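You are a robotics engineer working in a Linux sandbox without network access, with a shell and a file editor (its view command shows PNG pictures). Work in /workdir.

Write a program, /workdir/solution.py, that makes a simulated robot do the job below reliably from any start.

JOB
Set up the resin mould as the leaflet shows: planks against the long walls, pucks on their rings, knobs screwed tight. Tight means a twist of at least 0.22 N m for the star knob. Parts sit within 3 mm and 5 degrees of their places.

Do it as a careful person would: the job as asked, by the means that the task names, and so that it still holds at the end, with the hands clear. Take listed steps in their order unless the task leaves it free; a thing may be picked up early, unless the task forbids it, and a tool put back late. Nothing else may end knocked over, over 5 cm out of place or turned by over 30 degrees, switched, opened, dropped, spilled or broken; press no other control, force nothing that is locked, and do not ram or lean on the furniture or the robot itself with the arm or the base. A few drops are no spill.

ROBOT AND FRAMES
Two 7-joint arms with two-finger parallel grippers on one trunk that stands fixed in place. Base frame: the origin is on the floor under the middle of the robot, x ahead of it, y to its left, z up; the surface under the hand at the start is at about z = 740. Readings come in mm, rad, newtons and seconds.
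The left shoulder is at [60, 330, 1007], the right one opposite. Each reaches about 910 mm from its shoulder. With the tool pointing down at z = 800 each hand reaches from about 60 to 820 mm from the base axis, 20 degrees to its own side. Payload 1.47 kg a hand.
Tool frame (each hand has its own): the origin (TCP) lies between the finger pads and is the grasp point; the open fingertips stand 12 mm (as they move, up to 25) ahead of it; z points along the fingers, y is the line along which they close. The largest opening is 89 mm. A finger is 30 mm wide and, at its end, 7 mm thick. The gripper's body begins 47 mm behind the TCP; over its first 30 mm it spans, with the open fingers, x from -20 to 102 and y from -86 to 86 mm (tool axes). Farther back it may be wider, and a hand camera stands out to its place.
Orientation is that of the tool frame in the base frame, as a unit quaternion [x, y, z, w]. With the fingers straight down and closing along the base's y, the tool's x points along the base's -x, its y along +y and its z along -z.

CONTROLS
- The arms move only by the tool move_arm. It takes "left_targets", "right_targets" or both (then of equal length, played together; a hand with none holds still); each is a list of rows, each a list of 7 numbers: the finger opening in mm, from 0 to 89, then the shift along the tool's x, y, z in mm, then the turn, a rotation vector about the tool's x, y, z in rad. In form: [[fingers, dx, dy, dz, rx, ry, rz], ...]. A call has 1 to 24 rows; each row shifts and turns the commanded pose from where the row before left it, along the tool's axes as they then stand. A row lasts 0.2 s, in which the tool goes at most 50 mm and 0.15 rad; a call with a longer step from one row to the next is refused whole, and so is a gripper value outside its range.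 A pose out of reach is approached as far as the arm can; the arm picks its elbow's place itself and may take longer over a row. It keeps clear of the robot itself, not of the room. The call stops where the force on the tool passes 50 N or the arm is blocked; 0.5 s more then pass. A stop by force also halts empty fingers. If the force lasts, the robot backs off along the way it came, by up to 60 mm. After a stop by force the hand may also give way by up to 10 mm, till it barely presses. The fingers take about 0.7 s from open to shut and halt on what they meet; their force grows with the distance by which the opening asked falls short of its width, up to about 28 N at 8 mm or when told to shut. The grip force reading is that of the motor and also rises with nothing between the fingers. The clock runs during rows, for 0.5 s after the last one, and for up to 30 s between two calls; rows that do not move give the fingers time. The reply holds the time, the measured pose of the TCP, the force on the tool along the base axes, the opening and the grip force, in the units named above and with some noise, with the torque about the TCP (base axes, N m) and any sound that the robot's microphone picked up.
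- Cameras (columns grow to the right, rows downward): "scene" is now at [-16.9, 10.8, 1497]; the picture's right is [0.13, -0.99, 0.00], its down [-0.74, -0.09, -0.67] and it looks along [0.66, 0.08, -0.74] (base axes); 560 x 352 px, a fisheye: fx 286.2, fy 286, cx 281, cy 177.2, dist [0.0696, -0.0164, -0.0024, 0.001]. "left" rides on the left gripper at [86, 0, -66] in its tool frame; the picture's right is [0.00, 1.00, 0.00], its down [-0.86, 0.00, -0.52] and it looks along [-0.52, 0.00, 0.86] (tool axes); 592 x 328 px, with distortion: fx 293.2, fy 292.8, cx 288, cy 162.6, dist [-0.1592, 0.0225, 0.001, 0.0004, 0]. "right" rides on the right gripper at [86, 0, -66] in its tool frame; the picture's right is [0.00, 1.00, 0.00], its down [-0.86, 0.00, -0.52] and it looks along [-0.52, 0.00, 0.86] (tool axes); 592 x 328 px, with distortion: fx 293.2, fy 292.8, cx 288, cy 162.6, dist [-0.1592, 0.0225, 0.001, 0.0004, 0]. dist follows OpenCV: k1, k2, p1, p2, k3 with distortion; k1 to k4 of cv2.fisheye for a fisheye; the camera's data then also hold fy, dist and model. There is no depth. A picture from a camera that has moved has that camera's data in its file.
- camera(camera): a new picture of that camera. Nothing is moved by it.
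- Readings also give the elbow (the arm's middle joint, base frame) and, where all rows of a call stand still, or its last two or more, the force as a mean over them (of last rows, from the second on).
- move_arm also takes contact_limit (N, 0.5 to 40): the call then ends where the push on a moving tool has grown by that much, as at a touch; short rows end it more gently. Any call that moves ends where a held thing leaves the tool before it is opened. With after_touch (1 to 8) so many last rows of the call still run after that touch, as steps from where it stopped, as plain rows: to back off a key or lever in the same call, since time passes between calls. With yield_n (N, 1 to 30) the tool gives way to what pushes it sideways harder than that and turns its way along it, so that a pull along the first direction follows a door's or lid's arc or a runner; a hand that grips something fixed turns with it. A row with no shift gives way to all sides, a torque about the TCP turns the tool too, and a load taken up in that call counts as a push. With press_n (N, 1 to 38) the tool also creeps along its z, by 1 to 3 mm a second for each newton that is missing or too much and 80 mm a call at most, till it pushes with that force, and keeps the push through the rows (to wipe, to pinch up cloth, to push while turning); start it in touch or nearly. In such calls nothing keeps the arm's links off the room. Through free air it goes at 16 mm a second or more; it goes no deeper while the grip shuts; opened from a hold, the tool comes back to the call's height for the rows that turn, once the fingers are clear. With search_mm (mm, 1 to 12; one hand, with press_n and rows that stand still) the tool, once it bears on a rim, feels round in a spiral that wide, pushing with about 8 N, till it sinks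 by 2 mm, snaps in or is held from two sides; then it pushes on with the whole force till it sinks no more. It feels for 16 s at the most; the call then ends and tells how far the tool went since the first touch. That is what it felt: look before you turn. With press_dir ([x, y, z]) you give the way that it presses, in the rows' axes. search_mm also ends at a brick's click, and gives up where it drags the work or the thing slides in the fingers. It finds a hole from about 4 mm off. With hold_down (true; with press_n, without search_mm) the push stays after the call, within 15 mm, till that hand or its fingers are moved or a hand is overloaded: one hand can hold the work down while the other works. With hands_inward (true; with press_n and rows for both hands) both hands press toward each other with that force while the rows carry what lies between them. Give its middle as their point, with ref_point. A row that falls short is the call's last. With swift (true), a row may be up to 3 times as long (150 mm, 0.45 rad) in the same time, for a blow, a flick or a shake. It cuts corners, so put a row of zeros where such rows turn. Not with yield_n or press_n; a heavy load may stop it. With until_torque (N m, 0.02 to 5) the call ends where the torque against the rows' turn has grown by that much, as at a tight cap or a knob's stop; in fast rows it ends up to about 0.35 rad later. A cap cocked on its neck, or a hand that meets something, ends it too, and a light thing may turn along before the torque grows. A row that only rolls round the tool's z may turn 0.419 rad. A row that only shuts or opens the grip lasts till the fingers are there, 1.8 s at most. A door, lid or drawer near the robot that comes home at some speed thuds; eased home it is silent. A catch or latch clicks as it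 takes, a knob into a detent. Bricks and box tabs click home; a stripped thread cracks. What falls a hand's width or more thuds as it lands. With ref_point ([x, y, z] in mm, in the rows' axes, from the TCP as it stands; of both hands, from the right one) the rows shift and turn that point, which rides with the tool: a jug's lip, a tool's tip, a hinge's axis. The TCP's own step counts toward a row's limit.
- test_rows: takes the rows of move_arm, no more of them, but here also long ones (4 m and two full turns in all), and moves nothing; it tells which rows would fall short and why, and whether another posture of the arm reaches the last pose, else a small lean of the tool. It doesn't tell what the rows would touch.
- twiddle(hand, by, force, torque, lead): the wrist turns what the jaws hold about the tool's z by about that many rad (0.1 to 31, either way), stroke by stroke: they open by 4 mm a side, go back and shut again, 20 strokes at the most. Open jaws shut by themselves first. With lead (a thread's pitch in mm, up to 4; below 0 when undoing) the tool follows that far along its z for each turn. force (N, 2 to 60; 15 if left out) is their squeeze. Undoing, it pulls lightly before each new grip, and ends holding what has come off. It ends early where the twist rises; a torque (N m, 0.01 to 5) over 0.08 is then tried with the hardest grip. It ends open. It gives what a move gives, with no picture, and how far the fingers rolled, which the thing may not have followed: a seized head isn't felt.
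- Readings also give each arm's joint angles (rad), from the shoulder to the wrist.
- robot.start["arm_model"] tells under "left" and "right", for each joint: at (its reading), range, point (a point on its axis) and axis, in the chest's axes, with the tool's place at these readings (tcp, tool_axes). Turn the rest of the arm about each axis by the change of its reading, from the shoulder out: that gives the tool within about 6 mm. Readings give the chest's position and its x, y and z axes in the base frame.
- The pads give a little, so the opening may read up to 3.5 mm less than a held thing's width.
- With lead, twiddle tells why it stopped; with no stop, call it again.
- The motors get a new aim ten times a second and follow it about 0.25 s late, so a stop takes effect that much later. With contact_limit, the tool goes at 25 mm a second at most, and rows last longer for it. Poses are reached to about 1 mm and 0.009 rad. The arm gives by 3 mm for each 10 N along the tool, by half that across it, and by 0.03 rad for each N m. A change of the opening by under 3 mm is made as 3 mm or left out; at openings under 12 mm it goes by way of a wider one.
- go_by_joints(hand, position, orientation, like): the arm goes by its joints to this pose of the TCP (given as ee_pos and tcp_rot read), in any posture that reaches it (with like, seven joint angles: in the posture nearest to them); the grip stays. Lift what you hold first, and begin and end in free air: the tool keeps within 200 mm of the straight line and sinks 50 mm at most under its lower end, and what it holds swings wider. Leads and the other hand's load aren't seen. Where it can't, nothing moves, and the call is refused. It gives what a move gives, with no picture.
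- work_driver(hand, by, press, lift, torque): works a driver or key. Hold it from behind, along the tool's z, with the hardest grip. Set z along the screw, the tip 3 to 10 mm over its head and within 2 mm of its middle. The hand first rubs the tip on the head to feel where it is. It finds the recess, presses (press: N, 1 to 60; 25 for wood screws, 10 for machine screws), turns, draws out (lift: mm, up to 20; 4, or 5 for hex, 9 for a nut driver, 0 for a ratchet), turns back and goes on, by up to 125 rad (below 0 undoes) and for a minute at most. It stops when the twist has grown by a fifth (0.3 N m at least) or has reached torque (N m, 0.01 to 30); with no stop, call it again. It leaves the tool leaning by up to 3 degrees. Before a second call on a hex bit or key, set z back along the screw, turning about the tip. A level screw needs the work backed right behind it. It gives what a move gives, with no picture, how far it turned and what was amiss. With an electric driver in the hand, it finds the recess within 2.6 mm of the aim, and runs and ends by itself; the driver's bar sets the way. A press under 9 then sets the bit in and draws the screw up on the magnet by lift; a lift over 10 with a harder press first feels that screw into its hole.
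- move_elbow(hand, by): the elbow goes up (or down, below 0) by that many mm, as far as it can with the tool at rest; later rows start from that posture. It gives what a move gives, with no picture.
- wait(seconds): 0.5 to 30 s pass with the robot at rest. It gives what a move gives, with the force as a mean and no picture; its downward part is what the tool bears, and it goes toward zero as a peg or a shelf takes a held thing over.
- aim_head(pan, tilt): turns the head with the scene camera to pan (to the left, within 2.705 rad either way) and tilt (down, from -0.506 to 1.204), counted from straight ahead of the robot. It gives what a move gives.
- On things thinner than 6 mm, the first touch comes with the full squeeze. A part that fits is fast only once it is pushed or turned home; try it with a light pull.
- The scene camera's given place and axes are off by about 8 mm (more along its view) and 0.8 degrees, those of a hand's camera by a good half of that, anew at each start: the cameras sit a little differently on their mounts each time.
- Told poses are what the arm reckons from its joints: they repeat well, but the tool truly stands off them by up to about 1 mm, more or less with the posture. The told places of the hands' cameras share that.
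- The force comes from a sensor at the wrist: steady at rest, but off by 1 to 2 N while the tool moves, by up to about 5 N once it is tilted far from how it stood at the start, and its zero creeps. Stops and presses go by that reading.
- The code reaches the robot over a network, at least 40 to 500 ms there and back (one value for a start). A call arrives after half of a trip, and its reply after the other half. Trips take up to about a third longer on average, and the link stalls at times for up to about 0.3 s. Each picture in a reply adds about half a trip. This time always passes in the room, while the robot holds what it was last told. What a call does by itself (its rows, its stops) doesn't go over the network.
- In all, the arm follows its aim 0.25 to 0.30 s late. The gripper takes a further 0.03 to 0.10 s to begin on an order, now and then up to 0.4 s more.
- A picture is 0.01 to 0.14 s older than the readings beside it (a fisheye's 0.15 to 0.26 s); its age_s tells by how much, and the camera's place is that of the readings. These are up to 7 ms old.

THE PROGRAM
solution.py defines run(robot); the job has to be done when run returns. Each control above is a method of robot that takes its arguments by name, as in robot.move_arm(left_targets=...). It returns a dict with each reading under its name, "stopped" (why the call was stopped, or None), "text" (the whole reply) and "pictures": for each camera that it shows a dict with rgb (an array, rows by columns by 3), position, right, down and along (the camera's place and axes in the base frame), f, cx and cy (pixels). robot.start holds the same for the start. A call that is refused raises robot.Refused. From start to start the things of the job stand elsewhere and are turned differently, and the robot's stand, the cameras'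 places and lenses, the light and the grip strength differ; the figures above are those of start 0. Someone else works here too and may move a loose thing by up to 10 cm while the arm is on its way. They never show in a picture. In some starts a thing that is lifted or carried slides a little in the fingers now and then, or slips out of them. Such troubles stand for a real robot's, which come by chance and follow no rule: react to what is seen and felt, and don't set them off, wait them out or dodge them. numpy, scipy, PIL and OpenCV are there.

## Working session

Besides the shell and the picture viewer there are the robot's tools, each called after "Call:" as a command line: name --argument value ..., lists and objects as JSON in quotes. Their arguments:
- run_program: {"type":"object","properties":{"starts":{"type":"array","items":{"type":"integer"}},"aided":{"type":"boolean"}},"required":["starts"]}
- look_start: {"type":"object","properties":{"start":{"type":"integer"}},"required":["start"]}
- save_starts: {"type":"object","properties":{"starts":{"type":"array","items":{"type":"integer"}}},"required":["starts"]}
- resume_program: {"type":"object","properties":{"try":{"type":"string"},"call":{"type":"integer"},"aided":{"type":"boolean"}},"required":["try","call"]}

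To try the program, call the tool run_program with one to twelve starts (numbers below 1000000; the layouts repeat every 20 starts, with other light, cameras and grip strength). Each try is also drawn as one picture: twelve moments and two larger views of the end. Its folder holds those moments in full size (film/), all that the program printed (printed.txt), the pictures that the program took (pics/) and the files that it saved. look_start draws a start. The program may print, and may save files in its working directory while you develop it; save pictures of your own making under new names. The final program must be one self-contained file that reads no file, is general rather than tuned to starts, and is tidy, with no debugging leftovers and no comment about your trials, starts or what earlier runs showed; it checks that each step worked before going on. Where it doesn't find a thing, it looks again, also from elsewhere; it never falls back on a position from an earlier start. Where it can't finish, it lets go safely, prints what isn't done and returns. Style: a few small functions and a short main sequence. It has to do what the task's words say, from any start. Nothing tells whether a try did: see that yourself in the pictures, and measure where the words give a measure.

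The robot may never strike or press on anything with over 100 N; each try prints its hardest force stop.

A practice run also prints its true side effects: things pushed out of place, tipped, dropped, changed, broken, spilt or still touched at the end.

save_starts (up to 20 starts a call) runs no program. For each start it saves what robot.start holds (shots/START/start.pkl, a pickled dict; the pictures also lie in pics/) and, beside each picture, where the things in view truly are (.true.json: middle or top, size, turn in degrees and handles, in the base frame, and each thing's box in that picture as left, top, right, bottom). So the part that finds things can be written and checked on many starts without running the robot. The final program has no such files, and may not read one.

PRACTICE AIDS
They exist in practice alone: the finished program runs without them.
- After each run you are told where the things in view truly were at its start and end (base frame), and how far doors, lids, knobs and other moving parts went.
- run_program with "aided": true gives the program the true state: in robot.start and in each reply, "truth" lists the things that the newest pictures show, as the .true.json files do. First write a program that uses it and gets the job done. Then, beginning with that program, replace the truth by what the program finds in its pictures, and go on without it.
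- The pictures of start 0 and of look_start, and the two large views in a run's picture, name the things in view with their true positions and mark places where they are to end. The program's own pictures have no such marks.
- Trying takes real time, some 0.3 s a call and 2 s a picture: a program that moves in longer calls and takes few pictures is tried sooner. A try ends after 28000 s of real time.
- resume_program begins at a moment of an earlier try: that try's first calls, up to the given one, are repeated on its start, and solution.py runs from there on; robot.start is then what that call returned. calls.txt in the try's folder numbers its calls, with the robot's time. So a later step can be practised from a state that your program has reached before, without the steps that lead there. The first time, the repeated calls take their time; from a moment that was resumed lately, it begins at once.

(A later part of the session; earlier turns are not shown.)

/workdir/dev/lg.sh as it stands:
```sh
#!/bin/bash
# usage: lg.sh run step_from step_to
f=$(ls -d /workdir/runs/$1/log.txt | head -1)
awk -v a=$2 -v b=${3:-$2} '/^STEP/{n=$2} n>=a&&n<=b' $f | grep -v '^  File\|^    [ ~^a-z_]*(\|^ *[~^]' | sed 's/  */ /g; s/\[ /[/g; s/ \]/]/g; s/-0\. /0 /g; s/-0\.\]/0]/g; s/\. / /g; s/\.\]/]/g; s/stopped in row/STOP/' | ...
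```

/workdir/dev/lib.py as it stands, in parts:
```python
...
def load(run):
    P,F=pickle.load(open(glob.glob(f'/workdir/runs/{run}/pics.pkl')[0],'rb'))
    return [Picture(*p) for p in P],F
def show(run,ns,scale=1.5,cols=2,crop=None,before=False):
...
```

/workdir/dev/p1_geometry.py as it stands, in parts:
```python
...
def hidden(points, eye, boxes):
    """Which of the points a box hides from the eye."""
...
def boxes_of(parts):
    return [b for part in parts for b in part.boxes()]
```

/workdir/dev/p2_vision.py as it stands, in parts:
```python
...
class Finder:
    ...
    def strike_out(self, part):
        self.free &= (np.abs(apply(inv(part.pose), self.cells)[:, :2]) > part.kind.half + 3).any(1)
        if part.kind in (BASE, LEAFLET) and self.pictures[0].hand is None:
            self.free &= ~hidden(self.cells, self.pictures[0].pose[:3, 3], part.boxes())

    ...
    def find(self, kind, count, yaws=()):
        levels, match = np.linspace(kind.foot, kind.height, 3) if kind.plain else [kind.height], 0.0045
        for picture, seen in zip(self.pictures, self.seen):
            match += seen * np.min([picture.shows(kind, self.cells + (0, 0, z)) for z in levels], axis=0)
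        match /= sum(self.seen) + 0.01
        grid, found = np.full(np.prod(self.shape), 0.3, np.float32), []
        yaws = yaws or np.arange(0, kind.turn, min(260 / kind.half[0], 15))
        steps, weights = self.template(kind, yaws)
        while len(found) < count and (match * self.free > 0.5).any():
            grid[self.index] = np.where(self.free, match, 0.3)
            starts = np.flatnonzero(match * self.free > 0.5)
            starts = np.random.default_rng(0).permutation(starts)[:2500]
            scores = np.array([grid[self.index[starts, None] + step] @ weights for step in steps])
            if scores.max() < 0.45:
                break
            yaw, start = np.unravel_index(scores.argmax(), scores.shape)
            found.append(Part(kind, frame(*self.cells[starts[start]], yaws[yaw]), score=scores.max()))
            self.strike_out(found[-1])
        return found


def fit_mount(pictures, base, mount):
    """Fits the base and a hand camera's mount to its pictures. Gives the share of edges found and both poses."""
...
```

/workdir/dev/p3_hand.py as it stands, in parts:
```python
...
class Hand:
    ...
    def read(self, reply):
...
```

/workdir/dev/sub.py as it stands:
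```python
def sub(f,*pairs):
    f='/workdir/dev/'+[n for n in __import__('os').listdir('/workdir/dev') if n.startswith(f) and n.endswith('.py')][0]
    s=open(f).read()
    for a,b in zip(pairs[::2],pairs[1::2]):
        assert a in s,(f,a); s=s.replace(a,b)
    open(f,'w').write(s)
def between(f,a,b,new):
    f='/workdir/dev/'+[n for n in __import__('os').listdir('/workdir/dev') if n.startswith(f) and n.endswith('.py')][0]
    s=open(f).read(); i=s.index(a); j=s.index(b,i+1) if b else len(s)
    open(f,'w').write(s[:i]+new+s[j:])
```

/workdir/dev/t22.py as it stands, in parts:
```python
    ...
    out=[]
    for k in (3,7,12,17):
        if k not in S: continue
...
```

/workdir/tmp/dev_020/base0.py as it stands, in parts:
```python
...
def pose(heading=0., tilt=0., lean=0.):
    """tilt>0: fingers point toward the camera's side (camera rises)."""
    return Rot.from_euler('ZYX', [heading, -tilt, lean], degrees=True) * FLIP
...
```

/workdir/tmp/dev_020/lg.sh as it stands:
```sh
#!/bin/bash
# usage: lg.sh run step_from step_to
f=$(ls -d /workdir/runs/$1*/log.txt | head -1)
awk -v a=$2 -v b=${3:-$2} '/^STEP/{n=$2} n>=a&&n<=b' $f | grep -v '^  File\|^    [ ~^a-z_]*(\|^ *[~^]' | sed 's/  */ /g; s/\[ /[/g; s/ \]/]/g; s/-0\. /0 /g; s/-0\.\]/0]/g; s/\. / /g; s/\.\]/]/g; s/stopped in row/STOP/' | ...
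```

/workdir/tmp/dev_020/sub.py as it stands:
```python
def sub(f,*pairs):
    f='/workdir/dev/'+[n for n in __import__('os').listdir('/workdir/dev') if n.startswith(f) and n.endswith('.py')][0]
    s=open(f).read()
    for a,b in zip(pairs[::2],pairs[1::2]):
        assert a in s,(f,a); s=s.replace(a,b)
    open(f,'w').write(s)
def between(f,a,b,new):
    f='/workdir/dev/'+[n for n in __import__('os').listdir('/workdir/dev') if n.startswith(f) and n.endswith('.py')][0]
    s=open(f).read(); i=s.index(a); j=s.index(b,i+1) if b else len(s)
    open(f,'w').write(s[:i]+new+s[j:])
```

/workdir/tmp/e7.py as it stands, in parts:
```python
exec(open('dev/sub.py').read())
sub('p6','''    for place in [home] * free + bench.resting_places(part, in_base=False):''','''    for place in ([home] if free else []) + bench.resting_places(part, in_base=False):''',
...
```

View /workdir/tmp/a.png

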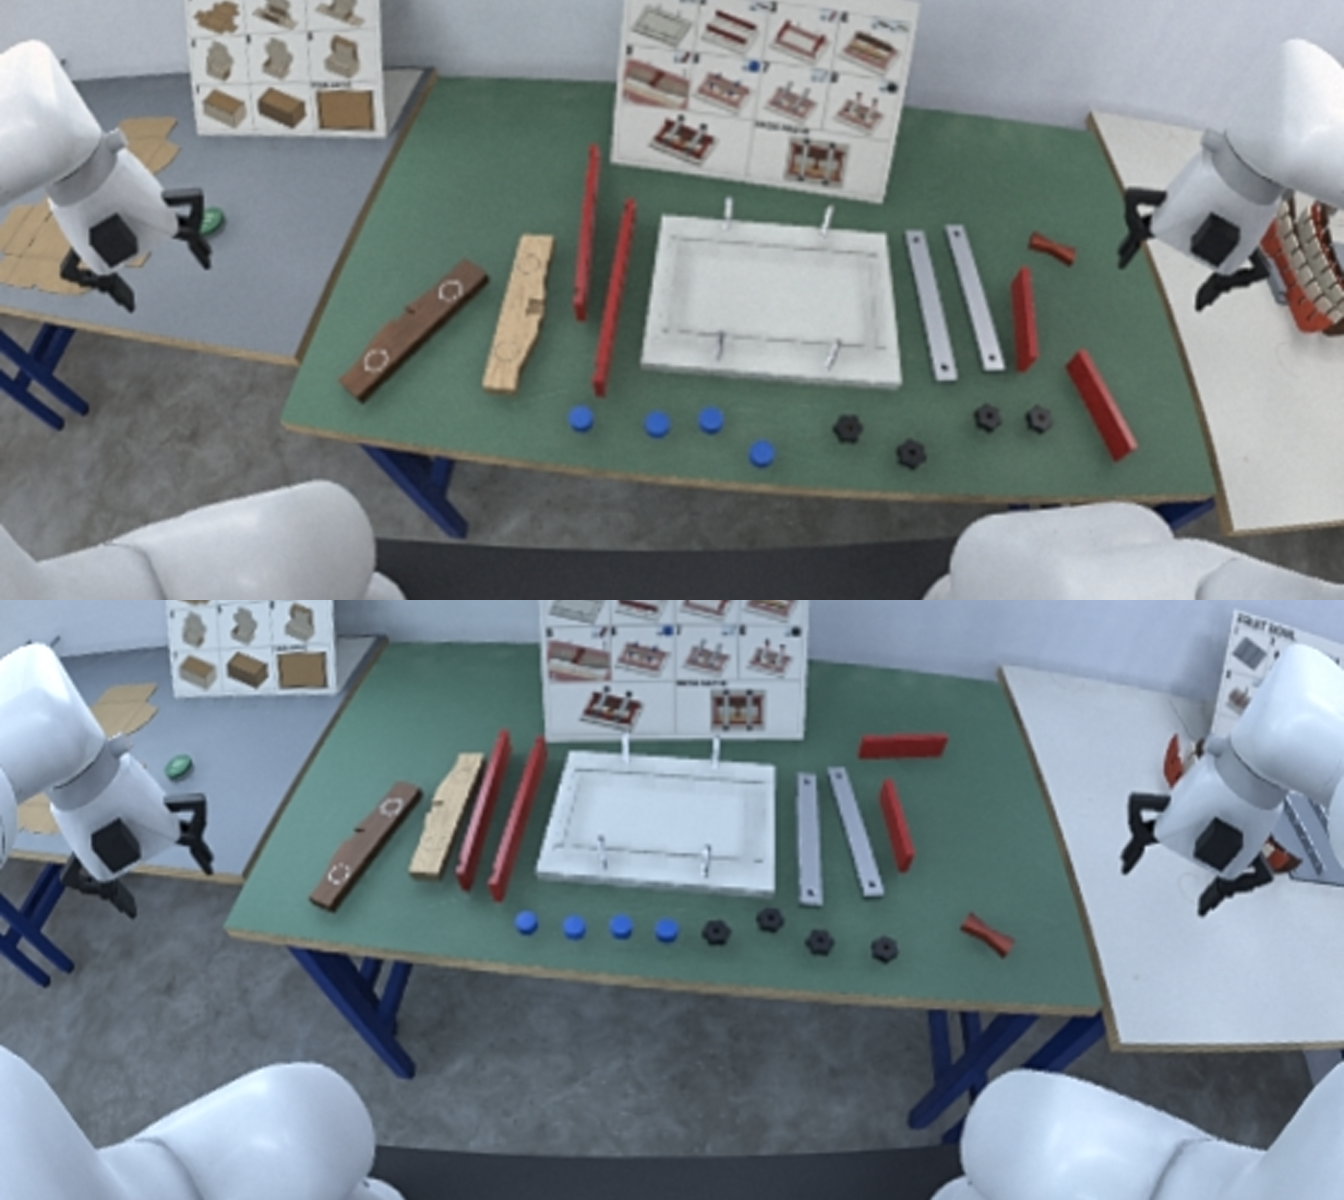

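```bash
cd /workdir; cat > tmp/e.py <<'E'
exec(open('dev/sub.py').read())
sub('p2','''            self.strike_out(found[-1])
        return found
''','''            self.strike_out(found[-1])
        for picture, seen in zip(self.pictures, self.seen):
            seen &= ~hidden(self.cells + (0, 0, 15), picture.pose[:3, 3], boxes_of(found))
        return found
''')
E
python3 tmp/e.py; sed -i 's/for k in (3,7,12,17):/for k in ():/' dev/t22.py; python3 dev/t22.py 020_start15 020_start2 020_start7 020_start9 023_start12 023_start13 & python3 dev/t22.py 021_start11 021_start19 022_start16 022_start18 023_start1 023_start5; wait; for s in 5 12 13; do grep -h 'check\|turned .* True' runs/023_start$s/log.txt | cut -c1-90 | tr -s ' ' | awk '{printf "%s; ", $0}' | cut -c1-1500; echo; done
```

```text
021_start11 3.6 [(5.4, 'short mould wall'), (6.0, 'clamp bar')] 3.4s []
020_start15 3.0 [(5.8, 'short mould wall'), (7.0, 'clamp bar')] 3.7s []
021_start19 3.6 [(8.9, 'dark oak plank'), (9.2, 'clamp bar')] 2.9s []
020_start2 2.0 [(4.5, 'long mould wall'), (5.0, 'dark oak plank')] 3.1s []
022_start16 3.2 [(6.0, 'pale oak plank'), (7.2, 'dark oak plank')] 3.8s []
020_start7 1.7 [(3.2, 'clamp bar'), (4.0, 'dark oak plank')] 2.8s []
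020_start9 3.2 [(5.4, 'short mould wall'), (7.1, 'clamp bar')] 3.9s []
022_start18 3.4 [(7.3, 'dark oak plank'), (39.2, 'clamp bar')] 3.7s []
023_start12 3.0 [(7.0, 'clamp bar'), (8.1, 'clamp bar')] 3.8s []
023_start1 3.1 [(5.8, 'short mould wall'), (7.2, 'dark oak plank')] 4.0s []
023_start13 2.2 [(4.1, 'long mould wall'), (5.4, 'dark oak plank')] 3.3s []
023_start5 3.0 [(7.1, 'short mould wall'), (10.8, 'dark oak plank')] 3.9s []
check long wall [-0.1 -0. 0.2 0. 0. 0. ] 0.99; check long wall [ 0.3 -0.1 1.1 0. -0.1 0.1] 0.93; check short wall [ 0.3 0. 2. -0. 0.5 -0. ] 0.82; check short wall [-0.7 0. 0.4 0. 0.1 0. ] 0.99; check dark plank [ 0.4 -0.7 0.1 -0.4 0. 0. ] 0.76; check pale plank [ 0. -1.4 -0.1 -0.6 0. -0. ] 0.77; check bow tie [ 0.2 -0.3 0.1 -0.1 0.1 -0. ] 0.86; check puck [ 0.6 -0.3 0.3 -0. 0. -0. ] 0.86; check puck [ 0.2 -0.2 0.2 -0. 0. -0. ] 0.81; check puck [ 0. -0.5 0.3 -0. 0. -0. ] 0.75; check puck [ 1.9 -0.4 0.3 -0. 0. -0. ] 0.74; check clamp bar [ 0.5 -0.4 -0.4 0.1 0. -0. ] 0.94; check clamp bar [ 0.6 0.3 -0.4 -0. 0. -0. ] 0.94; check star knob [ 0. -0.1 -0.1 -0.1 -0.1 -0. ] 0.73; check star knob [-0. -0.4 -0.2 -0. -0.1 0. ] 0.73; check star knob [-0.2 -0.2 -0. -0.1 -0.1 0. ] 0.8; check star knob [-0.3 0.2 -0. 0. -0.1 -0. ] 0.85; turned 152 of 240 True; turned 159 of 240 True; turned 181 of 230 True; turned 181 of 240 True; 

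check long wall [ 0.7 -0.1 1.2 0. -0.3 0.2] 0.99; check long wall [ 0.1 -0. 0.9 0. -0.2 0.1] 0.99; check short wall [ 0.7 0.1 0.9 -0. 0.2 -0.1] 0.81; check short wall [ 0.6 -0. 0.5 -0. 0.1 0.1] 0.88; check dark plank [-2. -1. 0.2 -0.1 -0. 0. ] 0.76; check pale plank [-0.5 0. 0.1 -0.2 -0. -0. ] 0.76; check bow tie [-0. -0.9 0.3 0. 0.2 0. ] 0.83; check puck [-0.3 1.1 0.3 -0. 0. -0. ] 0.86; check puck [ 0.9 -0.2 0.2 -0. 0. 0. ] 0.84; check puck [ 0.8 0.2 0.2 -0. -0. -0. ] 0.8; check puck [-0.4 0.4 0.3 -0. -0. -0. ] 0.84; check clamp bar [ 0.7 -0.2 -0.3 0.5 0. -0. ] 0.96; check clamp bar [ 0.5 -0.3 -0.1 -0.2 0.2 0. ] 0.96; check star knob [ 0.2 0.1 -0. 0.1 -0.1 -0. ] 0.86; check star knob [-0.1 0.1 0. -0.1 -0. 0. ] 0.73; check star knob [-0.3 0. -0.1 0.1 -0.1 0. ] 0.86; check star knob [-0.2 0.4 -0.2 -0. -0.1 -0. ] 0.7; turned 155 of 225 True; turned 156 of 220 True; turned 180 of 235 True; turned 5 of 64 True; 

check long wall [-0.5 -0.1 0.5 -0. -0. 0.1] 0.99; check long wall [-0.2 -0. 0.2 -0. -0. 0. ] 0.98; check short wall [ 0.5 0. 1. 0. 0.1 -0.1] 0.88; check short wall [ 1.4 -0. 1.1 -0. -0.3 -0. ] 0.95; check dark plank [-1.2 -0.4 0. -0.6 0. 0. ] 0.76; check pale plank [ 0.3 -0.8 -0.2 -0.4 -0. 0. ] 0.8; check bow tie [ 0.2 -0.3 0.4 -0.4 0.2 0. ] 0.86; check puck [ 0.7 -0.5 0.3 -0. 0. -0. ] 0.86; check puck [ 1.3 -0.2 0.3 -0. 0. 0. ] 0.84; check puck [ 0.4 0.3 0.3 -0. 0. -0. ] 0.71; check puck [ 0.2 0.1 0.3 -0. 0. 0. ] 0.67; check clamp bar [-0. 0.4 -0.4 0.2 0. 0. ] 0.89; check clamp bar [ 0.7 0.3 -0.5 0.1 0. 0. ] 0.96; check star knob [ 0.4 -0.3 -0. 0.1 -0. -0. ] 0.68; check star knob [ 0.7 -0.2 -0.2 0. -0.1 0. ] 0.75; check star knob [-0.2 -0.1 0.1 0. -0.1 -0. ] 0.69; check star knob [ 0.3 -0.3 -0.1 0. -0.1 -0. ] 0.72; turned 7 of 88 True; turned 158 of 240 True; turned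 14 of 77 True; turned 182 of 240 True; 
```

View /workdir/runs/023_start12/film.png

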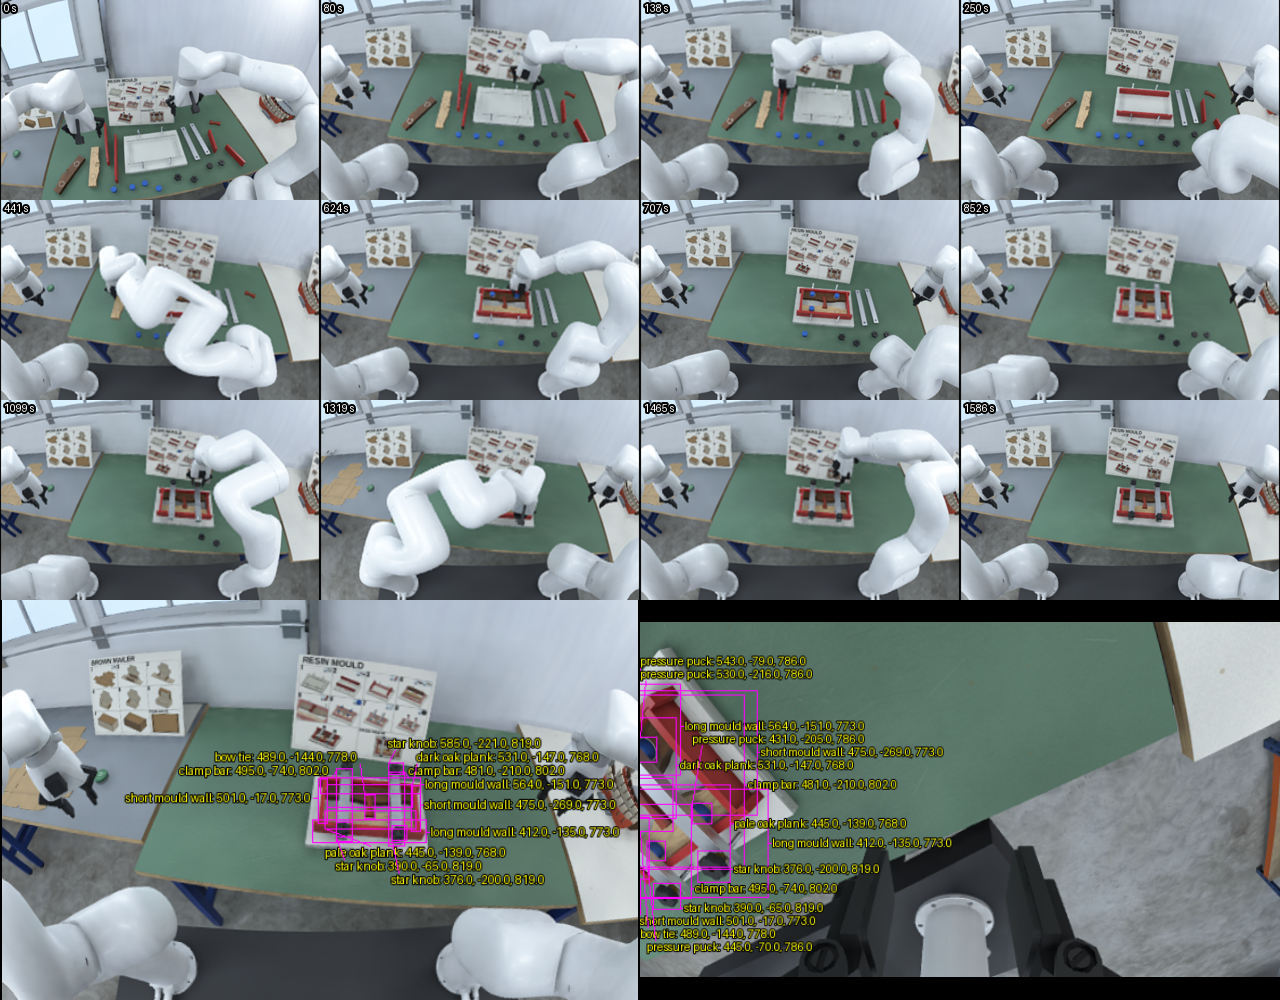

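```bash
cd /workdir; dev/lg.sh 023_start5 11 | tail -16; dev/lg.sh 023_start13 9 | tail -13; dev/lg.sh 023_start12 11 | head -24 | tail -17
```

```text
 327 l 2 [-222.1 -49.7 55.3 -50.4 0 0] err [0.3 -1 0.2 -0.2 -0.1 -0.1] F [-0.7 -0.5 0.6] T [6 -10 0] w 39.5 
 328 l 6 [-222.1 -49.7 27.3 -50.4 0 0] err [-0.6 1 -0.7 -0.2 -0.1 -0.1] F [-0.8 -0.3 0.2] T [5 -11 0] w 39.5 
 329 l 1 [-222.7 -48.6 26.6 -50.5 -0.1 -0.1] err [0.1 -0.1 0.2 0.5 0 0] F [-0.6 -0.4 0.4] T [6 -7 0] w 28.0 
 330 l 5 [-222.8 -48.9 123.8 -50.4 -0.1 0] err [-0.8 -0.4 -0.7 0 0 0.3] F [-0.8 -0.3 0.1] T [5 -11 -1] w 28.0 
 331 l 7 [-51 -68 123.8 0 -0.1 0] err [0.1 -0.7 0.8 -0.2 -0.3 0.1] F [-0.7 -0.5 0.1] T [6 -9 -1] w 28.0 
 align 59 puck [-0.2 -0.1 0.1 0 0 0] 0.72 
 align 59 puck [-0.4 -0.1 3.9 0 0.7 -0.1] 0.71 
 base 59 [0.4 0.1 0.4] 0.55 0.55 True
 334 l 3 [-50.8 -67.9 69.7 0 0 0] err [-0.1 -1.5 -0.1 0.3 0.2 -0.1] F [-0.5 -0.7 0.5] T [10 -6 0] w 28.0 
 335 l 3 [-50.8 -67.9 64.7 0 0 0] err [0.3 1 0.3 -0.2 0.2 -0.1] F [-0.4 -0.1 0.8] T [5 -9 1] w 28.0 STOP 3 (left ha 
 336 l 1 [-50.8 -67.9 65 -0.1 0.1 -0.1] err [0.5 -0.1 0 -0.1 0.1 0] F [-0.7 -0.1 0.7] T [5 -9 1] w 28.0 
 337 l 1 [-50.3 -68 65 -0.3 0.2 -0.1] err [0 0 0 0 0 0] F [-0.6 -0.3 0.4] T [5 -8 1] w 34.5 
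 338 l 3 [-50.8 -67.9 123.7 0 0 0] err [-1.2 0.4 -0.7 0.4 0.2 -0.1] F [-0.8 0 0] T [1 -11 -1] w 34.5 
 base 60 [-1.2 -0.1 -0.6] 0.57 0.59 True
 align 60 puck [1.9 -0.4 0.3 0 0 0] 0.74 
check puck [1.9 -0.4 0.3 0 0 0] 0.74
 304 r 1 [-168.4 -26.9 26.9 40.1 0 0] err [0 0 0.3 0 0 0] F [-0.1 -0.3 0.3] T [6 -2 1] w 28.1 
 305 r 5 [-168.1 -27.3 124.2 40.1 0 0] err [0.3 -0.6 -0.3 0 0 0] F [0.2 -0.2 0.1] T [2 2 1] w 28.1 
 306 r 6 [49.2 -68 124.2 0 0 0] err [0.8 1.1 -0.5 -0.2 -0.1 0] F [0.3 -0.2 0.1] T [6 3 1] w 28.1 
 align 55 puck [-0.5 0 0.1 0 0 0] 0.83 
 align 55 puck [-0.2 -0.1 4.3 0 -0.4 -0.1] 0.84 
 base 55 [0 -0.2 -0.1] 0.73 0.73 True
 309 r 3 [49.7 -68 70.1 0 0 0] err [0.2 -0.3 1.1 0 0.3 0] F [0 -0.2 0.2] T [3 -2 1] w 28.1 
 310 r 3 [49.7 -68 65.1 0 0 0] err [0.4 -0.1 -0.2 0 0.1 0] F [0.1 -0.2 0.4] T [2 3 2] w 28.1 STOP 3 (right h 
 311 r 1 [50.1 -68.1 64.9 0 0.1 0] err [-1.2 -0.4 0.3 0 0 0] F [0 -0.3 0] T [5 -1 1] w 34.3 
 312 r 3 [49.7 -68 124.1 0 0 0] err [0 0.3 0.2 0 0 0] F [-0.1 -0.2 0] T [2 -3 1] w 34.3 
 base 56 [-0.2 -0.1 0] 0.72 0.72 True
 align 56 puck [1.3 -0.2 0.3 0 0 0] 0.84 
check puck [1.3 -0.2 0.3 0 0 0] 0.84
 340 r 2 [-194.6 131.5 124.3 57.1 0 0] err [-0.2 0 -0.3 0 -0.3 -0.3] F [0 0.4 -0.5] T [-6 -1 -1] w 39.7 
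 341 r 2 [-194.6 131.5 55.3 57.1 0 0] err [-1.3 -0.4 0 0 0.3 0.1] F [-0.2 0.6 -0.5] T [-10 -3 0] w 39.7 
 342 r 6 [-194.6 131.5 27.3 57.1 0 0] err [1.3 0.4 -0.1 0 0.2 0.1] F [-0.1 0.3 -0.3] T [-5 -2 0] w 39.7 
 343 r 1 [-193.3 131.9 27.2 57.1 0.2 0.1] err [-0.6 -0.2 0.1 0 -0.3 -0.4] F [0.2 0.3 0.1] T [-5 4 0] w 28.0 
 344 r 5 [-194.2 132 124.3 57.1 -0.1 0] err [0.9 -1 0.5 0 0 0] F [0.3 0.3 -0.4] T [-4 3 -1] w 28.0 
 SOUND None ['heard: thud']
 345 r 8 [-49.4 -68 124.3 0 -0.1 0] err [-80.8 111.5 -0.8 31.9 0.1 0.6] F [-0.4 0.5 -0.4] T [-7 -6 -1] w 0.0 STOP 4 (right h [-0.4 -0.2 1.1 2.5 0.3 0.8 0]
TROUBLE the right hand was stopped on its way
DO recover
 346 l 1 [-215.3 645.8 259.5 40.8 0.1 -0.2] err [0.6 -1 0.4 0 -0.3 0.3] F [0.2 0.1 -0.7] T [-2 3 3] w 34.7 
 347 r 1 [-130.2 43.5 137 31.9 0 0.6] err [0.1 0.3 0.1 0 -0.1 -0.1] F [-0.3 0.1 -0.3] T [-3 -6 -1] w 0.0 
 348 r 12 [-111.4 -390.6 260 -29.3 0 0] err [-0.9 -1.6 -0.4 -0.2 0.1 0.2] F [-0.2 0.5 -0.3] T [-9 -4 0] w 0.0 
TRUE pressure puck [321.0, -33.0, 748.0] -127.0 tilt 0 rel [-179 92 8]
 base 59 [-1.3 -0.7 -0.2] 0.85 0.86 True
STEP 11 puck [-50 -68] call 350 base [488.2 -142.9 -5.9]
 way left cost 5.2 grasp [0 0 27.3 0 0 0] goal [-50 -68 38 0 0 0] slack 35 66 40 True
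 353 l 15 [-178.6 93.2 124.3 -54.1 0 0] err [0.5 -1.9 0.5 0.3 -0.1 0.1] F [0 0 -0.7] T [-2 -1 2] w 39.7 
```

```bash
cd /workdir; python3 -c "
exec(open('dev/lib.py').read())
show('023_start5',[59,60],2,1)
"; for s in 5 12 13; do grep -h '   base' runs/023_start$s/log.txt | tr -d '[]' | awk '{printf "%.1f,%.1f,%.1f(%s) ", $3,$4,$5,$6}'; echo; done
```

```text
-0.0,-0.4,-0.1(1.0) 0.3,1.2,0.2(1.0) 0.1,-0.8,-0.2(0.99) 0.1,-1.3,0.1(0.98) -0.3,0.0,0.4(0.96) 0.0,0.5,-0.0(0.96) -0.2,0.0,-0.0(0.96) 0.5,-0.0,0.1(0.86) 0.3,-1.2,-0.4(0.62) 0.2,-0.5,0.1(0.66) 0.0,1.1,0.3(0.68) 0.2,0.5,-0.1(0.68) -0.5,-0.3,0.1(0.7) -0.2,0.3,-0.0(0.69) -0.2,-0.3,-0.0(0.73) 0.2,0.1,0.0(0.68) -0.5,0.0,0.0(0.73) 0.1,0.2,-0.0(0.76) 1.1,-1.3,-0.3(0.5) -0.2,0.1,0.0(0.47) 0.4,0.1,0.4(0.55) -1.2,-0.1,-0.6(0.57) 0.3,0.9,0.5(0.69) 0.0,-0.0,0.0(0.72) -0.3,-0.1,0.0(0.75) -0.0,-0.0,-0.0(0.74) -0.0,0.0,-0.0(0.79) 0.1,-0.4,0.1(0.69) -0.4,0.5,-0.1(0.77) -0.2,-0.3,-0.1(0.72) 0.4,-0.9,-0.0(0.57) 0.2,0.6,-0.1(0.78) -0.7,0.3,0.1(0.73) 0.0,-0.0,0.1(0.68) 0.4,-0.3,0.0(0.79) -0.4,0.1,0.0(0.85) 0.0,-0.2,-0.0(0.7) -0.4,-0.2,0.1(0.68) 
-0.4,-0.3,0.1(0.97) -1.3,1.5,0.1(1.0) 0.9,0.0,-0.0(0.97) -0.3,0.6,0.1(0.95) 0.0,-1.2,-0.0(0.88) -0.3,0.4,0.0(0.91) -0.1,-0.1,0.0(0.74) -0.1,0.0,0.0(0.82) 0.2,0.4,0.1(0.69) 0.2,0.7,-0.1(0.79) 1.0,-2.4,-0.4(0.65) -1.5,0.1,0.3(0.64) 0.6,-0.0,0.1(0.51) 0.2,0.9,0.0(0.61) -0.1,1.0,-0.0(0.63) 0.1,0.0,0.0(0.68) -0.8,-0.9,0.0(0.61) 0.0,0.2,-0.0(0.67) 1.5,0.5,0.0(0.66) -0.2,0.1,0.0(0.63) -1.3,-0.7,-0.2(0.85) 0.9,0.7,0.3(0.68) 0.1,0.0,-0.1(0.62) -0.5,-0.6,-0.2(0.67) -0.0,0.2,-0.0(0.66) -0.1,-0.5,0.2(0.76) -0.0,0.3,0.0(0.7) 0.6,-0.7,0.1(0.65) -1.1,0.5,-0.0(0.77) 0.3,0.5,-0.2(0.76) -0.2,0.2,-0.1(0.75) 0.9,0.0,0.2(0.66) -0.2,0.5,-0.1(0.83) -0.1,-0.5,-0.1(0.8) -0.1,0.2,0.1(0.84) -0.5,-0.9,0.0(0.83) -0.5,0.5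,-0.1(0.73) 0.3,-1.0,-0.0(0.68) -0.9,0.2,-0.0(0.57) 
0.4,-0.5,0.0(1.0) 0.7,1.0,0.2(1.0) 0.4,0.1,-0.1(0.99) -0.5,-0.2,0.1(1.0) -0.3,0.1,0.1(0.91) -0.1,0.2,-0.0(0.95) -0.0,-0.4,0.0(0.92) 0.3,0.2,0.1(0.84) 0.4,0.4,-0.0(0.86) 0.2,0.0,-0.0(0.8) -1.0,-0.3,0.0(0.82) 1.1,-0.3,0.0(0.75) -0.1,0.3,0.0(0.71) -0.2,-1.1,-0.1(0.66) -0.2,0.0,0.0(0.62) -0.2,0.9,-0.0(0.73) 0.1,-0.2,0.0(0.75) -0.0,-0.2,-0.1(0.73) -0.2,-0.1,-0.0(0.72) 0.5,0.3,-0.0(0.6) 0.1,-0.1,0.1(0.56) -0.5,0.3,0.0(0.61) 0.2,-0.1,-0.0(0.6) 0.1,-0.3,0.0(0.74) -0.0,0.2,-0.0(0.75) -0.0,0.1,0.1(0.76) -0.2,-0.0,-0.0(0.75) 0.1,0.4,-0.1(0.76) -0.3,0.1,0.4(0.79) -1.0,-0.9,0.3(0.84) 0.4,1.0,-0.1(0.77) 0.2,0.1,0.0(0.65) 0.3,-0.1,0.1(0.69) -0.5,0.3,-0.2(0.66) 0.5,0.4,-0.1(0.7) -0.1,-0.9,-0.0(0.79) -4.4,-2.7,-0.6(0.76) 0.3,0.1,0.0(0.62) -0.3,0.4,-0.1(0.6) 
```

View /workdir/tmp/a.png

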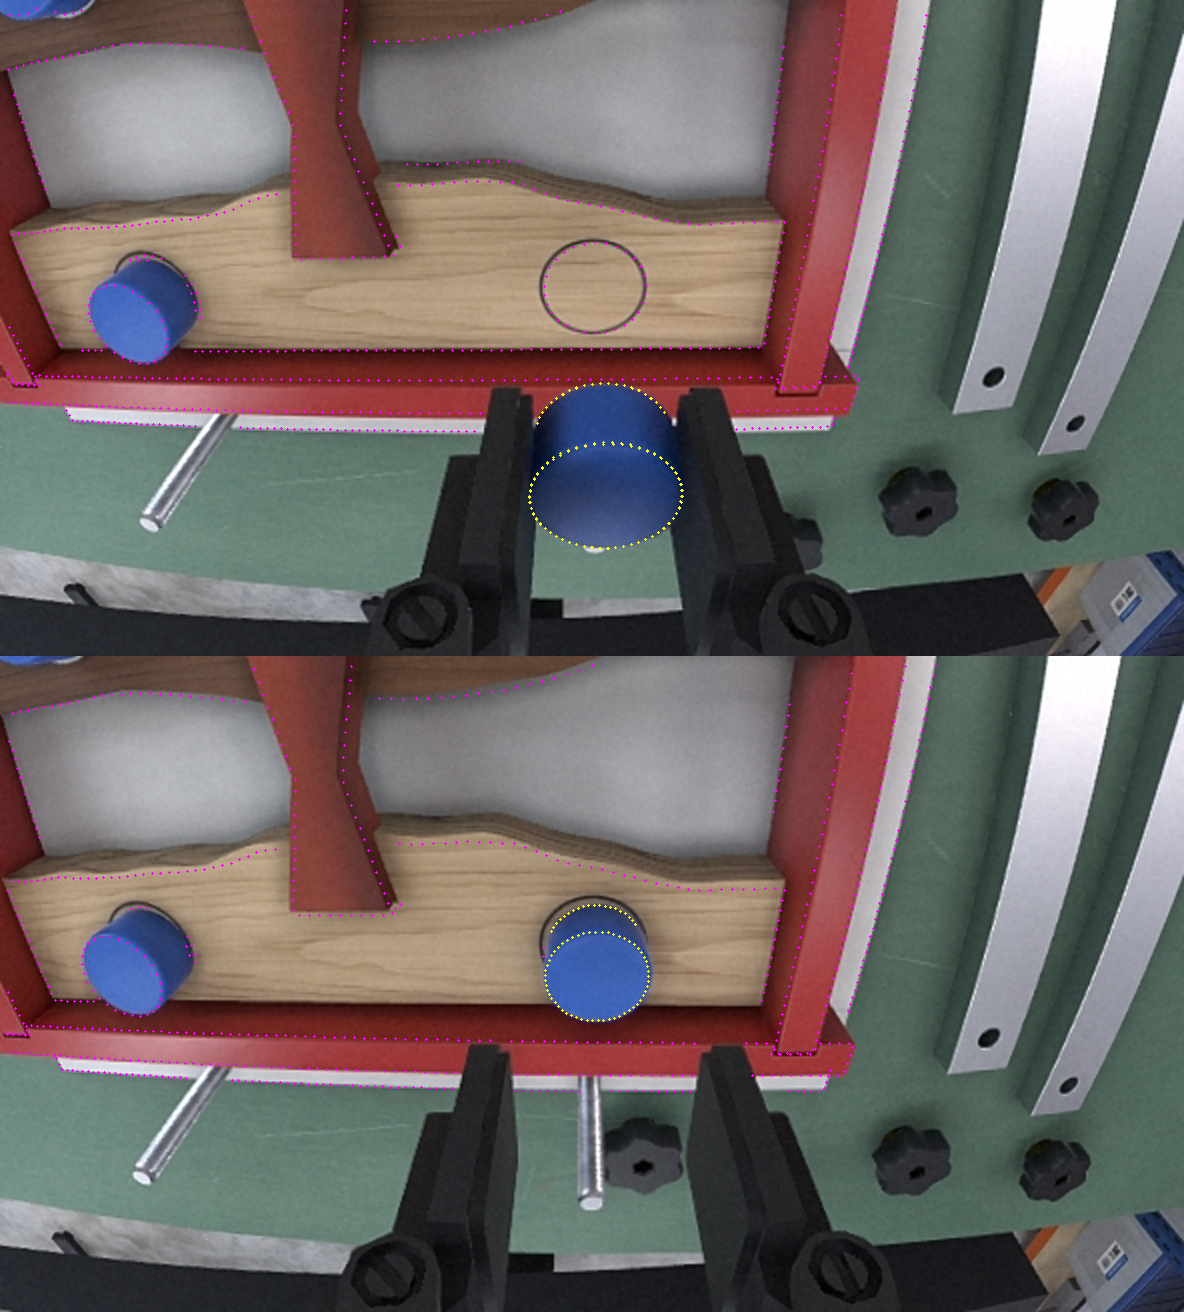

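```bash
cd /workdir; cat > dev/t24.py <<'E'
exec(open('dev/lib.py').read())
for run in ('023_start5','023_start12','023_start13','020_start7'):
    T=pickle.load(open(f'runs/{run}/truth.pkl','rb'))
    if run=='023_start5': print(T[-1][1][0], set(t['name'] for n,l in T for t in l))
    for name in ('pale','dark','base'):
        out=[]
        for n,l in T:
            for t in l:
                if name in t['name']:
                    v=(t['centre'],t['yaw'],t.get('size'))
                    if not out or out[-1][1][:2]!=v[:2]: out.append((n,v))
        print(run,name,out[0][1][2] if out else '',[(n,*v[0][:2],v[1]) for n,v in out if v[0][2]<770 and v[0][2]>755 or name=='base'])
E
python3 dev/t24.py
```

```text
{'name': 'long mould wall', 'centre': [615.0, -103.0, 773.0], 'size': [288.0, 12.0, 42.0], 'yaw': 84.0, 'tilt': 0, 'foot_top_z': [752.0, 794.0]} {'dark oak plank', 'star knob', 'short mould wall', 'pressure puck', 'long mould wall', 'bow tie', 'clamp bar', 'pale oak plank'}
023_start5 pale [238.0, 52.0, 20.0] [(40, 497.0, -90.0, -96.0), (44, 499.0, -90.0, -95.0), (78, 499.0, -90.0, -96.0), (86, 499.0, -90.0, -95.0), (89, 498.0, -90.0, -95.0), (90, 498.0, -91.0, -95.0)]
023_start5 dark [238.0, 52.0, 20.0] [(35, 585.0, -99.0, 84.0), (44, 585.0, -98.0, 84.0), (78, 585.0, -99.0, 84.0), (82, 584.0, -99.0, 84.0), (91, 583.0, -99.0, 84.0)]
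023_start5 base  []
023_start12 pale [238.0, 52.0, 20.0] [(40, 445.0, -138.0, -96.0), (44, 446.0, -139.0, -96.0), (68, 447.0, -139.0, -96.0), (77, 446.0, -139.0, -96.0), (93, 445.0, -139.0, -96.0)]
023_start12 dark [238.0, 52.0, 20.0] [(35, 533.0, -148.0, 84.0), (44, 533.0, -147.0, 84.0), (89, 532.0, -147.0, 84.0), (94, 531.0, -147.0, 84.0)]
023_start12 base [320.0, 240.0, 81.0] [(93, 488.0, -143.0, -96.0)]
023_start13 pale [238.0, 52.0, 20.0] [(44, 548.0, -39.0, -96.0), (48, 549.0, -39.0, -96.0), (78, 548.0, -39.0, -95.0), (92, 544.0, -41.0, -96.0), (95, 543.0, -40.0, -97.0)]
023_start13 dark [238.0, 52.0, 20.0] [(35, 636.0, -48.0, 84.0), (78, 635.0, -47.0, 85.0), (92, 631.0, -50.0, 84.0), (94, 630.0, -50.0, 84.0), (95, 630.0, -49.0, 83.0)]
023_start13 base  []
020_start7 pale [238.0, 52.0, 20.0] [(42, 448.0, -140.0, -96.0), (46, 450.0, -140.0, -96.0), (91, 451.0, -140.0, -95.0), (93, 451.0, -140.0, -96.0), (94, 450.0, -140.0, -96.0)]
020_start7 dark [238.0, 52.0, 20.0] [(37, 535.0, -149.0, 84.0), (46, 535.0, -148.0, 84.0), (70, 536.0, -148.0, 84.0), (79, 535.0, -148.0, 84.0), (83, 536.0, -148.0, 84.0), (93, 536.0, -149.0, 84.0), (96, 536.0, -148.0, 84.0)]
020_start7 base [320.0, 240.0, 81.0] [(81, 491.0, -145.0, -96.0), (95, 492.0, -145.0, -96.0)]
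```

```bash
cd /workdir; for r in 023_start5 023_start12 023_start13; do dev/lg.sh $r 7 | tail -17 | grep -A20 '^ base' | cut -c1-140; done
```

```text
 base 43 [-0.5 -0.3 0.1] 0.7 0.7 True
 245 r 3 [3.2 0.1 74.2 0 5.1 0] err [-0.4 -0.5 -0.6 0.1 0.4 -0.1] F [0.2 -0.2 0.2] T [2 3 1] w 18.8 
 246 r 4 [3.2 0.1 65.2 0 5.1 0] err [-0.1 0 0.3 0 -0.1 -0.1] F [0.2 -0.1 0.2] T [2 3 0] w 18.8 
 247 r 1 [4 0.1 65.2 0 5.1 0] err [-0.1 0 0.4 0 -0.1 -0.1] F [-0.4 -0.1 0.7] T [2 5 -1] w 18.8 
 248 r 9 [1.4 0.1 62.3 0 0.1 0] err [0.2 -0.5 -0.5 0.1 0.1 0.1] F [0.1 -0.1 0.2] T [2 1 0] w 18.8 
 249 r 1 [1.4 0.1 62.3 0 0.1 0] err [-0.1 0.3 0.2 0.2 0.2 0] F [-0.1 -0.4 -0.1] T [-2 0 1] w 18.8 
 250 r 9 [1.3 0.5 62.5 0.2 0.3 0] err [0.4 0.5 -4.6 -0.1 0 0.1] F [-0.6 -1.3 5.7] T [2 12 2] w 18.8 
 251 r 17 [1.7 1 57.9 0.1 0.3 0.1] err [-0.3 0.3 0 0 0 0] F [-1.7 -1.3 4.9] T [1 8 0] w 18.8 
 252 r 17 [1.3 1.3 57.9 0.1 0.3 0.1] err [0.4 -0.5 0 -0.3 -0.1 0.1] F [-0.6 -1 4.4] T [0 8 4] w 18.8 
 253 r 17 [1.8 0.8 57.9 -0.2 0.2 0.2] err [0.3 -0.8 0.2 0 0 0] F [0.4 -1.1 3.9] T [4 7 3] w 18.8 
 254 r 1 [2.1 0.1 58.1 -0.2 0.2 0.2] err [-0.5 0 -2.7 0 0 0] F [0.2 -0.1 0.6] T [2 2 0] w 25.5 
 255 r 4 [1.4 0.1 125.3 0 0.1 0] err [-1 0.4 0.3 0.2 -0.3 -0.2] F [0.4 -0.3 0.5] T [4 4 -1] w 25.5 
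 base 44 [-0.2 0.3 0] 0.69 0.69 True
 align 44 bow tie [0.2 -0.3 0.1 -0.1 0.1 0] 0.86 
check bow tie [0.2 -0.3 0.1 -0.1 0.1 0] 0.86
 base 43 [0.6 0 0.1] 0.51 0.52 True
 251 r 3 [3.5 0.3 73 0 5 0] err [0.2 0 0.1 0 -0.3 0] F [0.3 -0.2 0] T [1 3 0] w 18.9 
 252 r 4 [3.5 0.3 64 0 5 0] err [-0.3 0.4 -0.8 -0.1 -0.3 0] F [-0.2 0.2 -0.4] T [-4 -3 0] w 18.9 
 253 r 1 [4.3 0.3 64 0 5 0] err [-0.5 -1 0.3 -0.1 0.2 -0.1] F [-0.1 0.4 -0.4] T [-6 -2 0] w 18.9 
 254 r 9 [1.9 0.3 61.1 0 0 0] err [2.1 -0.2 2.2 -0.1 3.4 0.2] F [0 0.3 -0.4] T [-2 0 0] w 18.9 STOP 5 (right h 
 255 r 17 [1.9 0.3 62.1 0 3.3 0.2] err [0.5 0.1 0.6 0 -0.5 0] F [-0.3 -0.1 -0.3] T [1 -5 0] w 18.9 
 256 r 5 [1.9 0.3 61.1 0 0 0] err [-0.7 -0.1 0 -0.1 0 -0.2] F [-0.3 0.4 -0.4] T [-7 -4 0] w 18.9 
 257 r 1 [1.9 0.3 61.1 0 0 0] err [0.2 0.2 -0.1 -0.1 0.3 0.2] F [-0.2 0.2 -0.2] T [-2 -3 0] w 18.9 
 258 r 9 [2.1 0.5 61 0 0.2 0.2] err [0.6 -0.1 -4 0 -0.1 -0.1] F [-2.2 -0.6 4.4] T [-6 3 -2] w 18.9 
 259 r 17 [2.7 0.4 57 0 0.1 0.1] err [0 0.1 0 0 -0.1 0] F [-2.5 -0.5 4.4] T [-7 0 -2] w 18.9 
 260 r 17 [2.7 0.5 57 0 0 0.1] err [0 0.2 0 0 0 0] F [-3.3 -1.2 6.7] T [-8 0 -2] w 18.9 
 261 r 17 [2.6 0.7 57 0 0 0.1] err [0 -0.5 0 0 0 0] F [-1.4 -0.6 4.9] T [-8 -3 -1] w 18.9 
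 262 r 1 [2.7 0.2 57 0 0 0.1] err [-0.2 0 0 0 0.1 0.1] F [0 0.1 -0.3] T [-2 0 0] w 25.6 
 263 r 4 [1.9 0.3 124.1 0 0 0] err [-0.6 0.4 -2.8 -0.1 -0.1 -0.2] F [-0.3 0.2 -0.5] T [-4 -5 0] w 25.6 
 base 44 [0.2 0.9 0] 0.61 0.61 True
 align 44 bow tie [0 -0.9 0.3 0 0.2 0] 0.83 
check bow tie [0 -0.9 0.3 0 0.2 0] 0.83
 base 47 [-0.2 -1.1 -0.1] 0.66 0.66 True
 262 r 3 [3.3 0 73.3 0.1 5.2 0] err [-0.1 -0.6 0.1 -0.1 0 0] F [-0.7 -0.2 -0.4] T [3 -11 1] w 18.7 
 263 r 4 [3.3 0 64.3 0.1 5.2 0] err [0 -0.6 0 -0.1 0 -0.2] F [-0.1 -0.3 -0.3] T [3 -1 1] w 18.7 
 264 r 1 [4.1 0 64.3 0.1 5.2 0] err [-0.1 0.5 0 0.3 0 0.3] F [0.1 -0.7 -0.3] T [0 0 -2] w 18.7 
 265 r 9 [1.6 0 61.4 0.1 0.2 0] err [0.4 0 0.8 0.2 0.1 -0.4] F [-0.4 0.4 0] T [3 2 0] w 18.7 
 266 r 1 [1.6 0 61.4 0.1 0.2 0] err [-0.2 -0.5 -0.1 -0.4 -0.4 0.2] F [0 -0.3 0] T [3 -2 1] w 18.7 
 267 r 9 [1.4 -0.4 61.3 -0.3 -0.2 0.2] err [0 0.6 -4.1 0.1 0.2 0] F [-1.7 -1 3.9] T [-2 0 3] w 18.7 
 268 r 17 [1.4 0.2 57.2 -0.2 0 0.2] err [0.3 0.1 0 0 0 0.1] F [-0.7 -0.8 4.9] T [-4 0 3] w 18.7 
 269 r 17 [1.7 0.3 57.2 -0.2 0 0.3] err [0 -0.2 0 0 -0.1 0] F [-0.5 -0.7 4.9] T [-4 1 5] w 18.7 
 270 r 17 [1.7 0.1 57.2 -0.2 -0.1 0.3] err [0.4 -0.6 -0.1 0 0.1 -0.1] F [-2.6 -1.6 5.7] T [-4 -3 3] w 18.7 
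 271 r 1 [2.1 -0.5 57.1 -0.2 0 0.2] err [-0.2 0 -0.1 0 0 0] F [-0.1 -0.1 0] T [1 -3 1] w 24.7 
 272 r 4 [1.6 0 124.4 0.1 0.2 0] err [-0.1 -0.3 -3.4 0.2 0.2 0.3] F [0.1 0.1 -0.2] T [-2 2 2] w 24.7 
 base 48 [-0.2 0 0] 0.62 0.62 True
 align 48 bow tie [0.2 -0.3 0.4 -0.4 0.2 0] 0.86 
check bow tie [0.2 -0.3 0.4 -0.4 0.2 0] 0.86
```

```bash
cd /workdir; python3 -c "
exec(open('dev/lib.py').read())
show('023_start5',[43,44],3,1,crop=(110,470))
im=cv2.imread('tmp/a.png'); h=im.shape[0]//2
cv2.imwrite('tmp/a.png',np.vstack([im[0:620],im[h:h+620]]))
"
```

```text
(no output)
```

View /workdir/tmp/a.png

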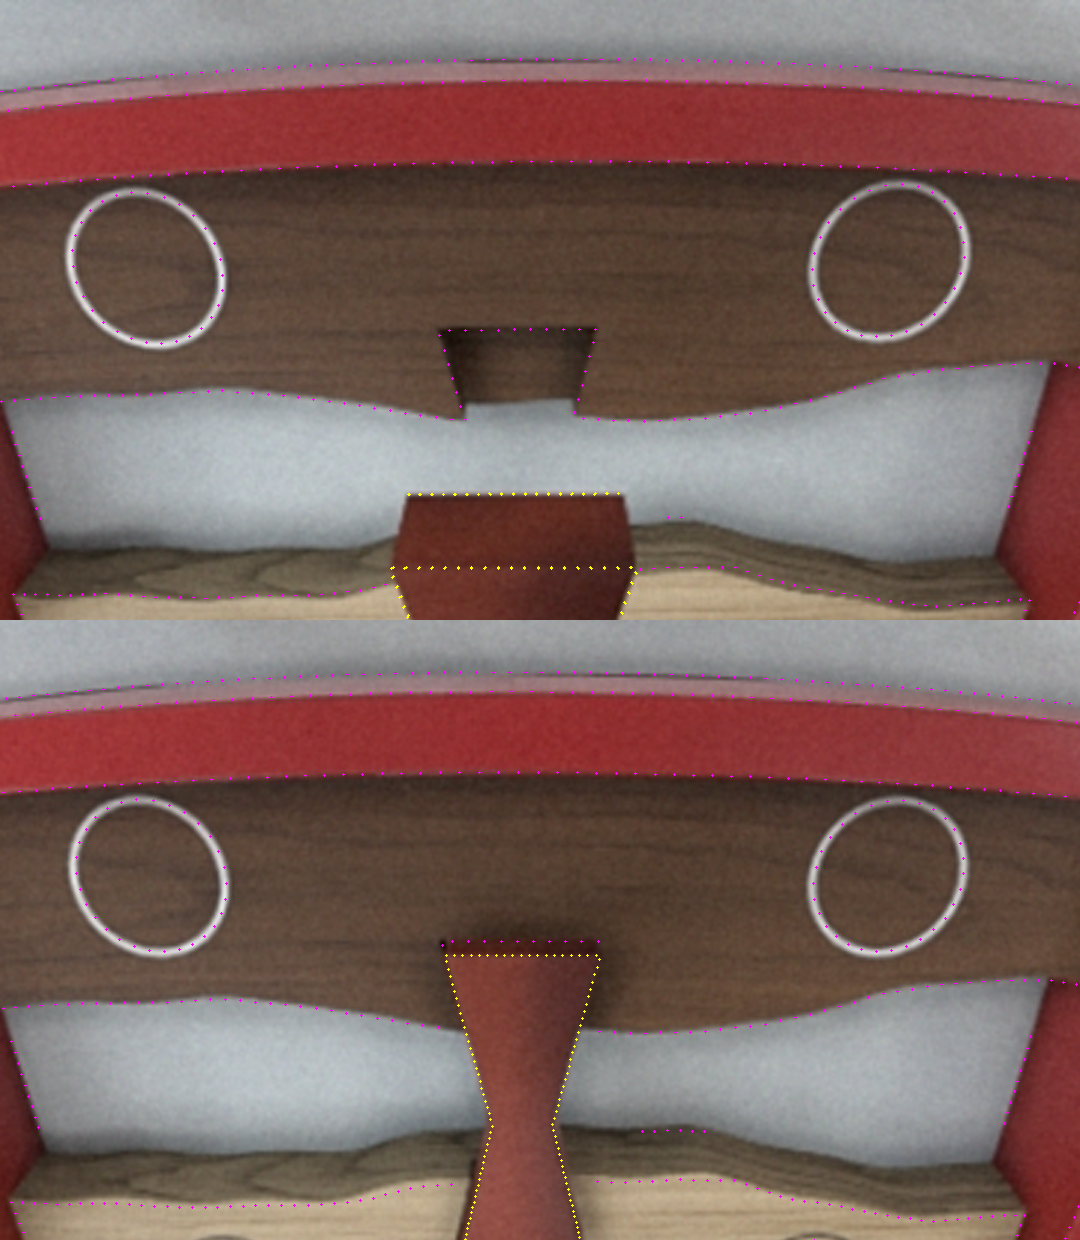

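```bash
cd /workdir; python3 - <<'E'
import pickle,glob
for f in sorted(glob.glob('runs/02[03]*/truth.pkl')):
    T=pickle.load(open(f,'rb')); seen={}
    for n,l in T:
        for t in l: seen.setdefault(t['name'],set()).add((tuple(t.get('foot_top_z',())),t['tilt']))
    print(f[5:16],{k[:9]:sorted(v[0] for v in s if 745<v[0][0]<815 and v[1]==0) for k,s in seen.items() if 'bow' in k or 'puck' in k or 'bar' in k})
E
ls start0 start0/pics; python3 -c "
import json;d=json.load(open('/workdir/start0/pics/000_scene.json'));print(str(d)[:600])"; grep -l . start0/pics/*true* 2>/dev/null
```

```text
020_start15 {'clamp bar': [(795.0, 809.0)], 'bow tie': [(770.0, 786.0)], 'pressure ': [(778.0, 795.0)]}
020_start2/ {'clamp bar': [], 'bow tie': [], 'pressure ': []}
020_start7/ {'clamp bar': [(794.0, 809.0), (794.0, 810.0), (795.0, 809.0)], 'bow tie': [(770.0, 786.0)], 'pressure ': [(778.0, 795.0)]}
020_start9/ {'clamp bar': [(795.0, 809.0)], 'bow tie': [(770.0, 786.0)], 'pressure ': [(778.0, 795.0)]}
023_start1/ {'clamp bar': [], 'bow tie': [], 'pressure ': []}
023_start12 {'clamp bar': [(794.0, 809.0), (795.0, 809.0)], 'bow tie': [(770.0, 786.0)], 'pressure ': [(778.0, 795.0)]}
023_start13 {'clamp bar': [(794.0, 809.0), (795.0, 809.0)], 'bow tie': [(770.0, 786.0)], 'pressure ': [(778.0, 795.0)]}
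023_start5/ {'clamp bar': [(794.0, 809.0), (795.0, 809.0)], 'bow tie': [(770.0, 786.0)], 'pressure ': [(778.0, 795.0)]}
start0:
pics

start0/pics:
000_left.json
000_left.png
000_right.json
000_right.png
000_scene.json
000_scene.png
{'position': [-16.9, 10.8, 1497.0], 'right': [0.1261, -0.992, 0.0], 'down': [-0.7381, -0.0938, -0.6682], 'along': [0.6629, 0.0842, -0.744], 'f': 286.2, 'cx': 281.0, 'cy': 177.2, 'fy': 286.0, 'dist': [0.0696, -0.0164, -0.0024, 0.001], 'model': 'fisheye', 'age_s': 0.181}
```

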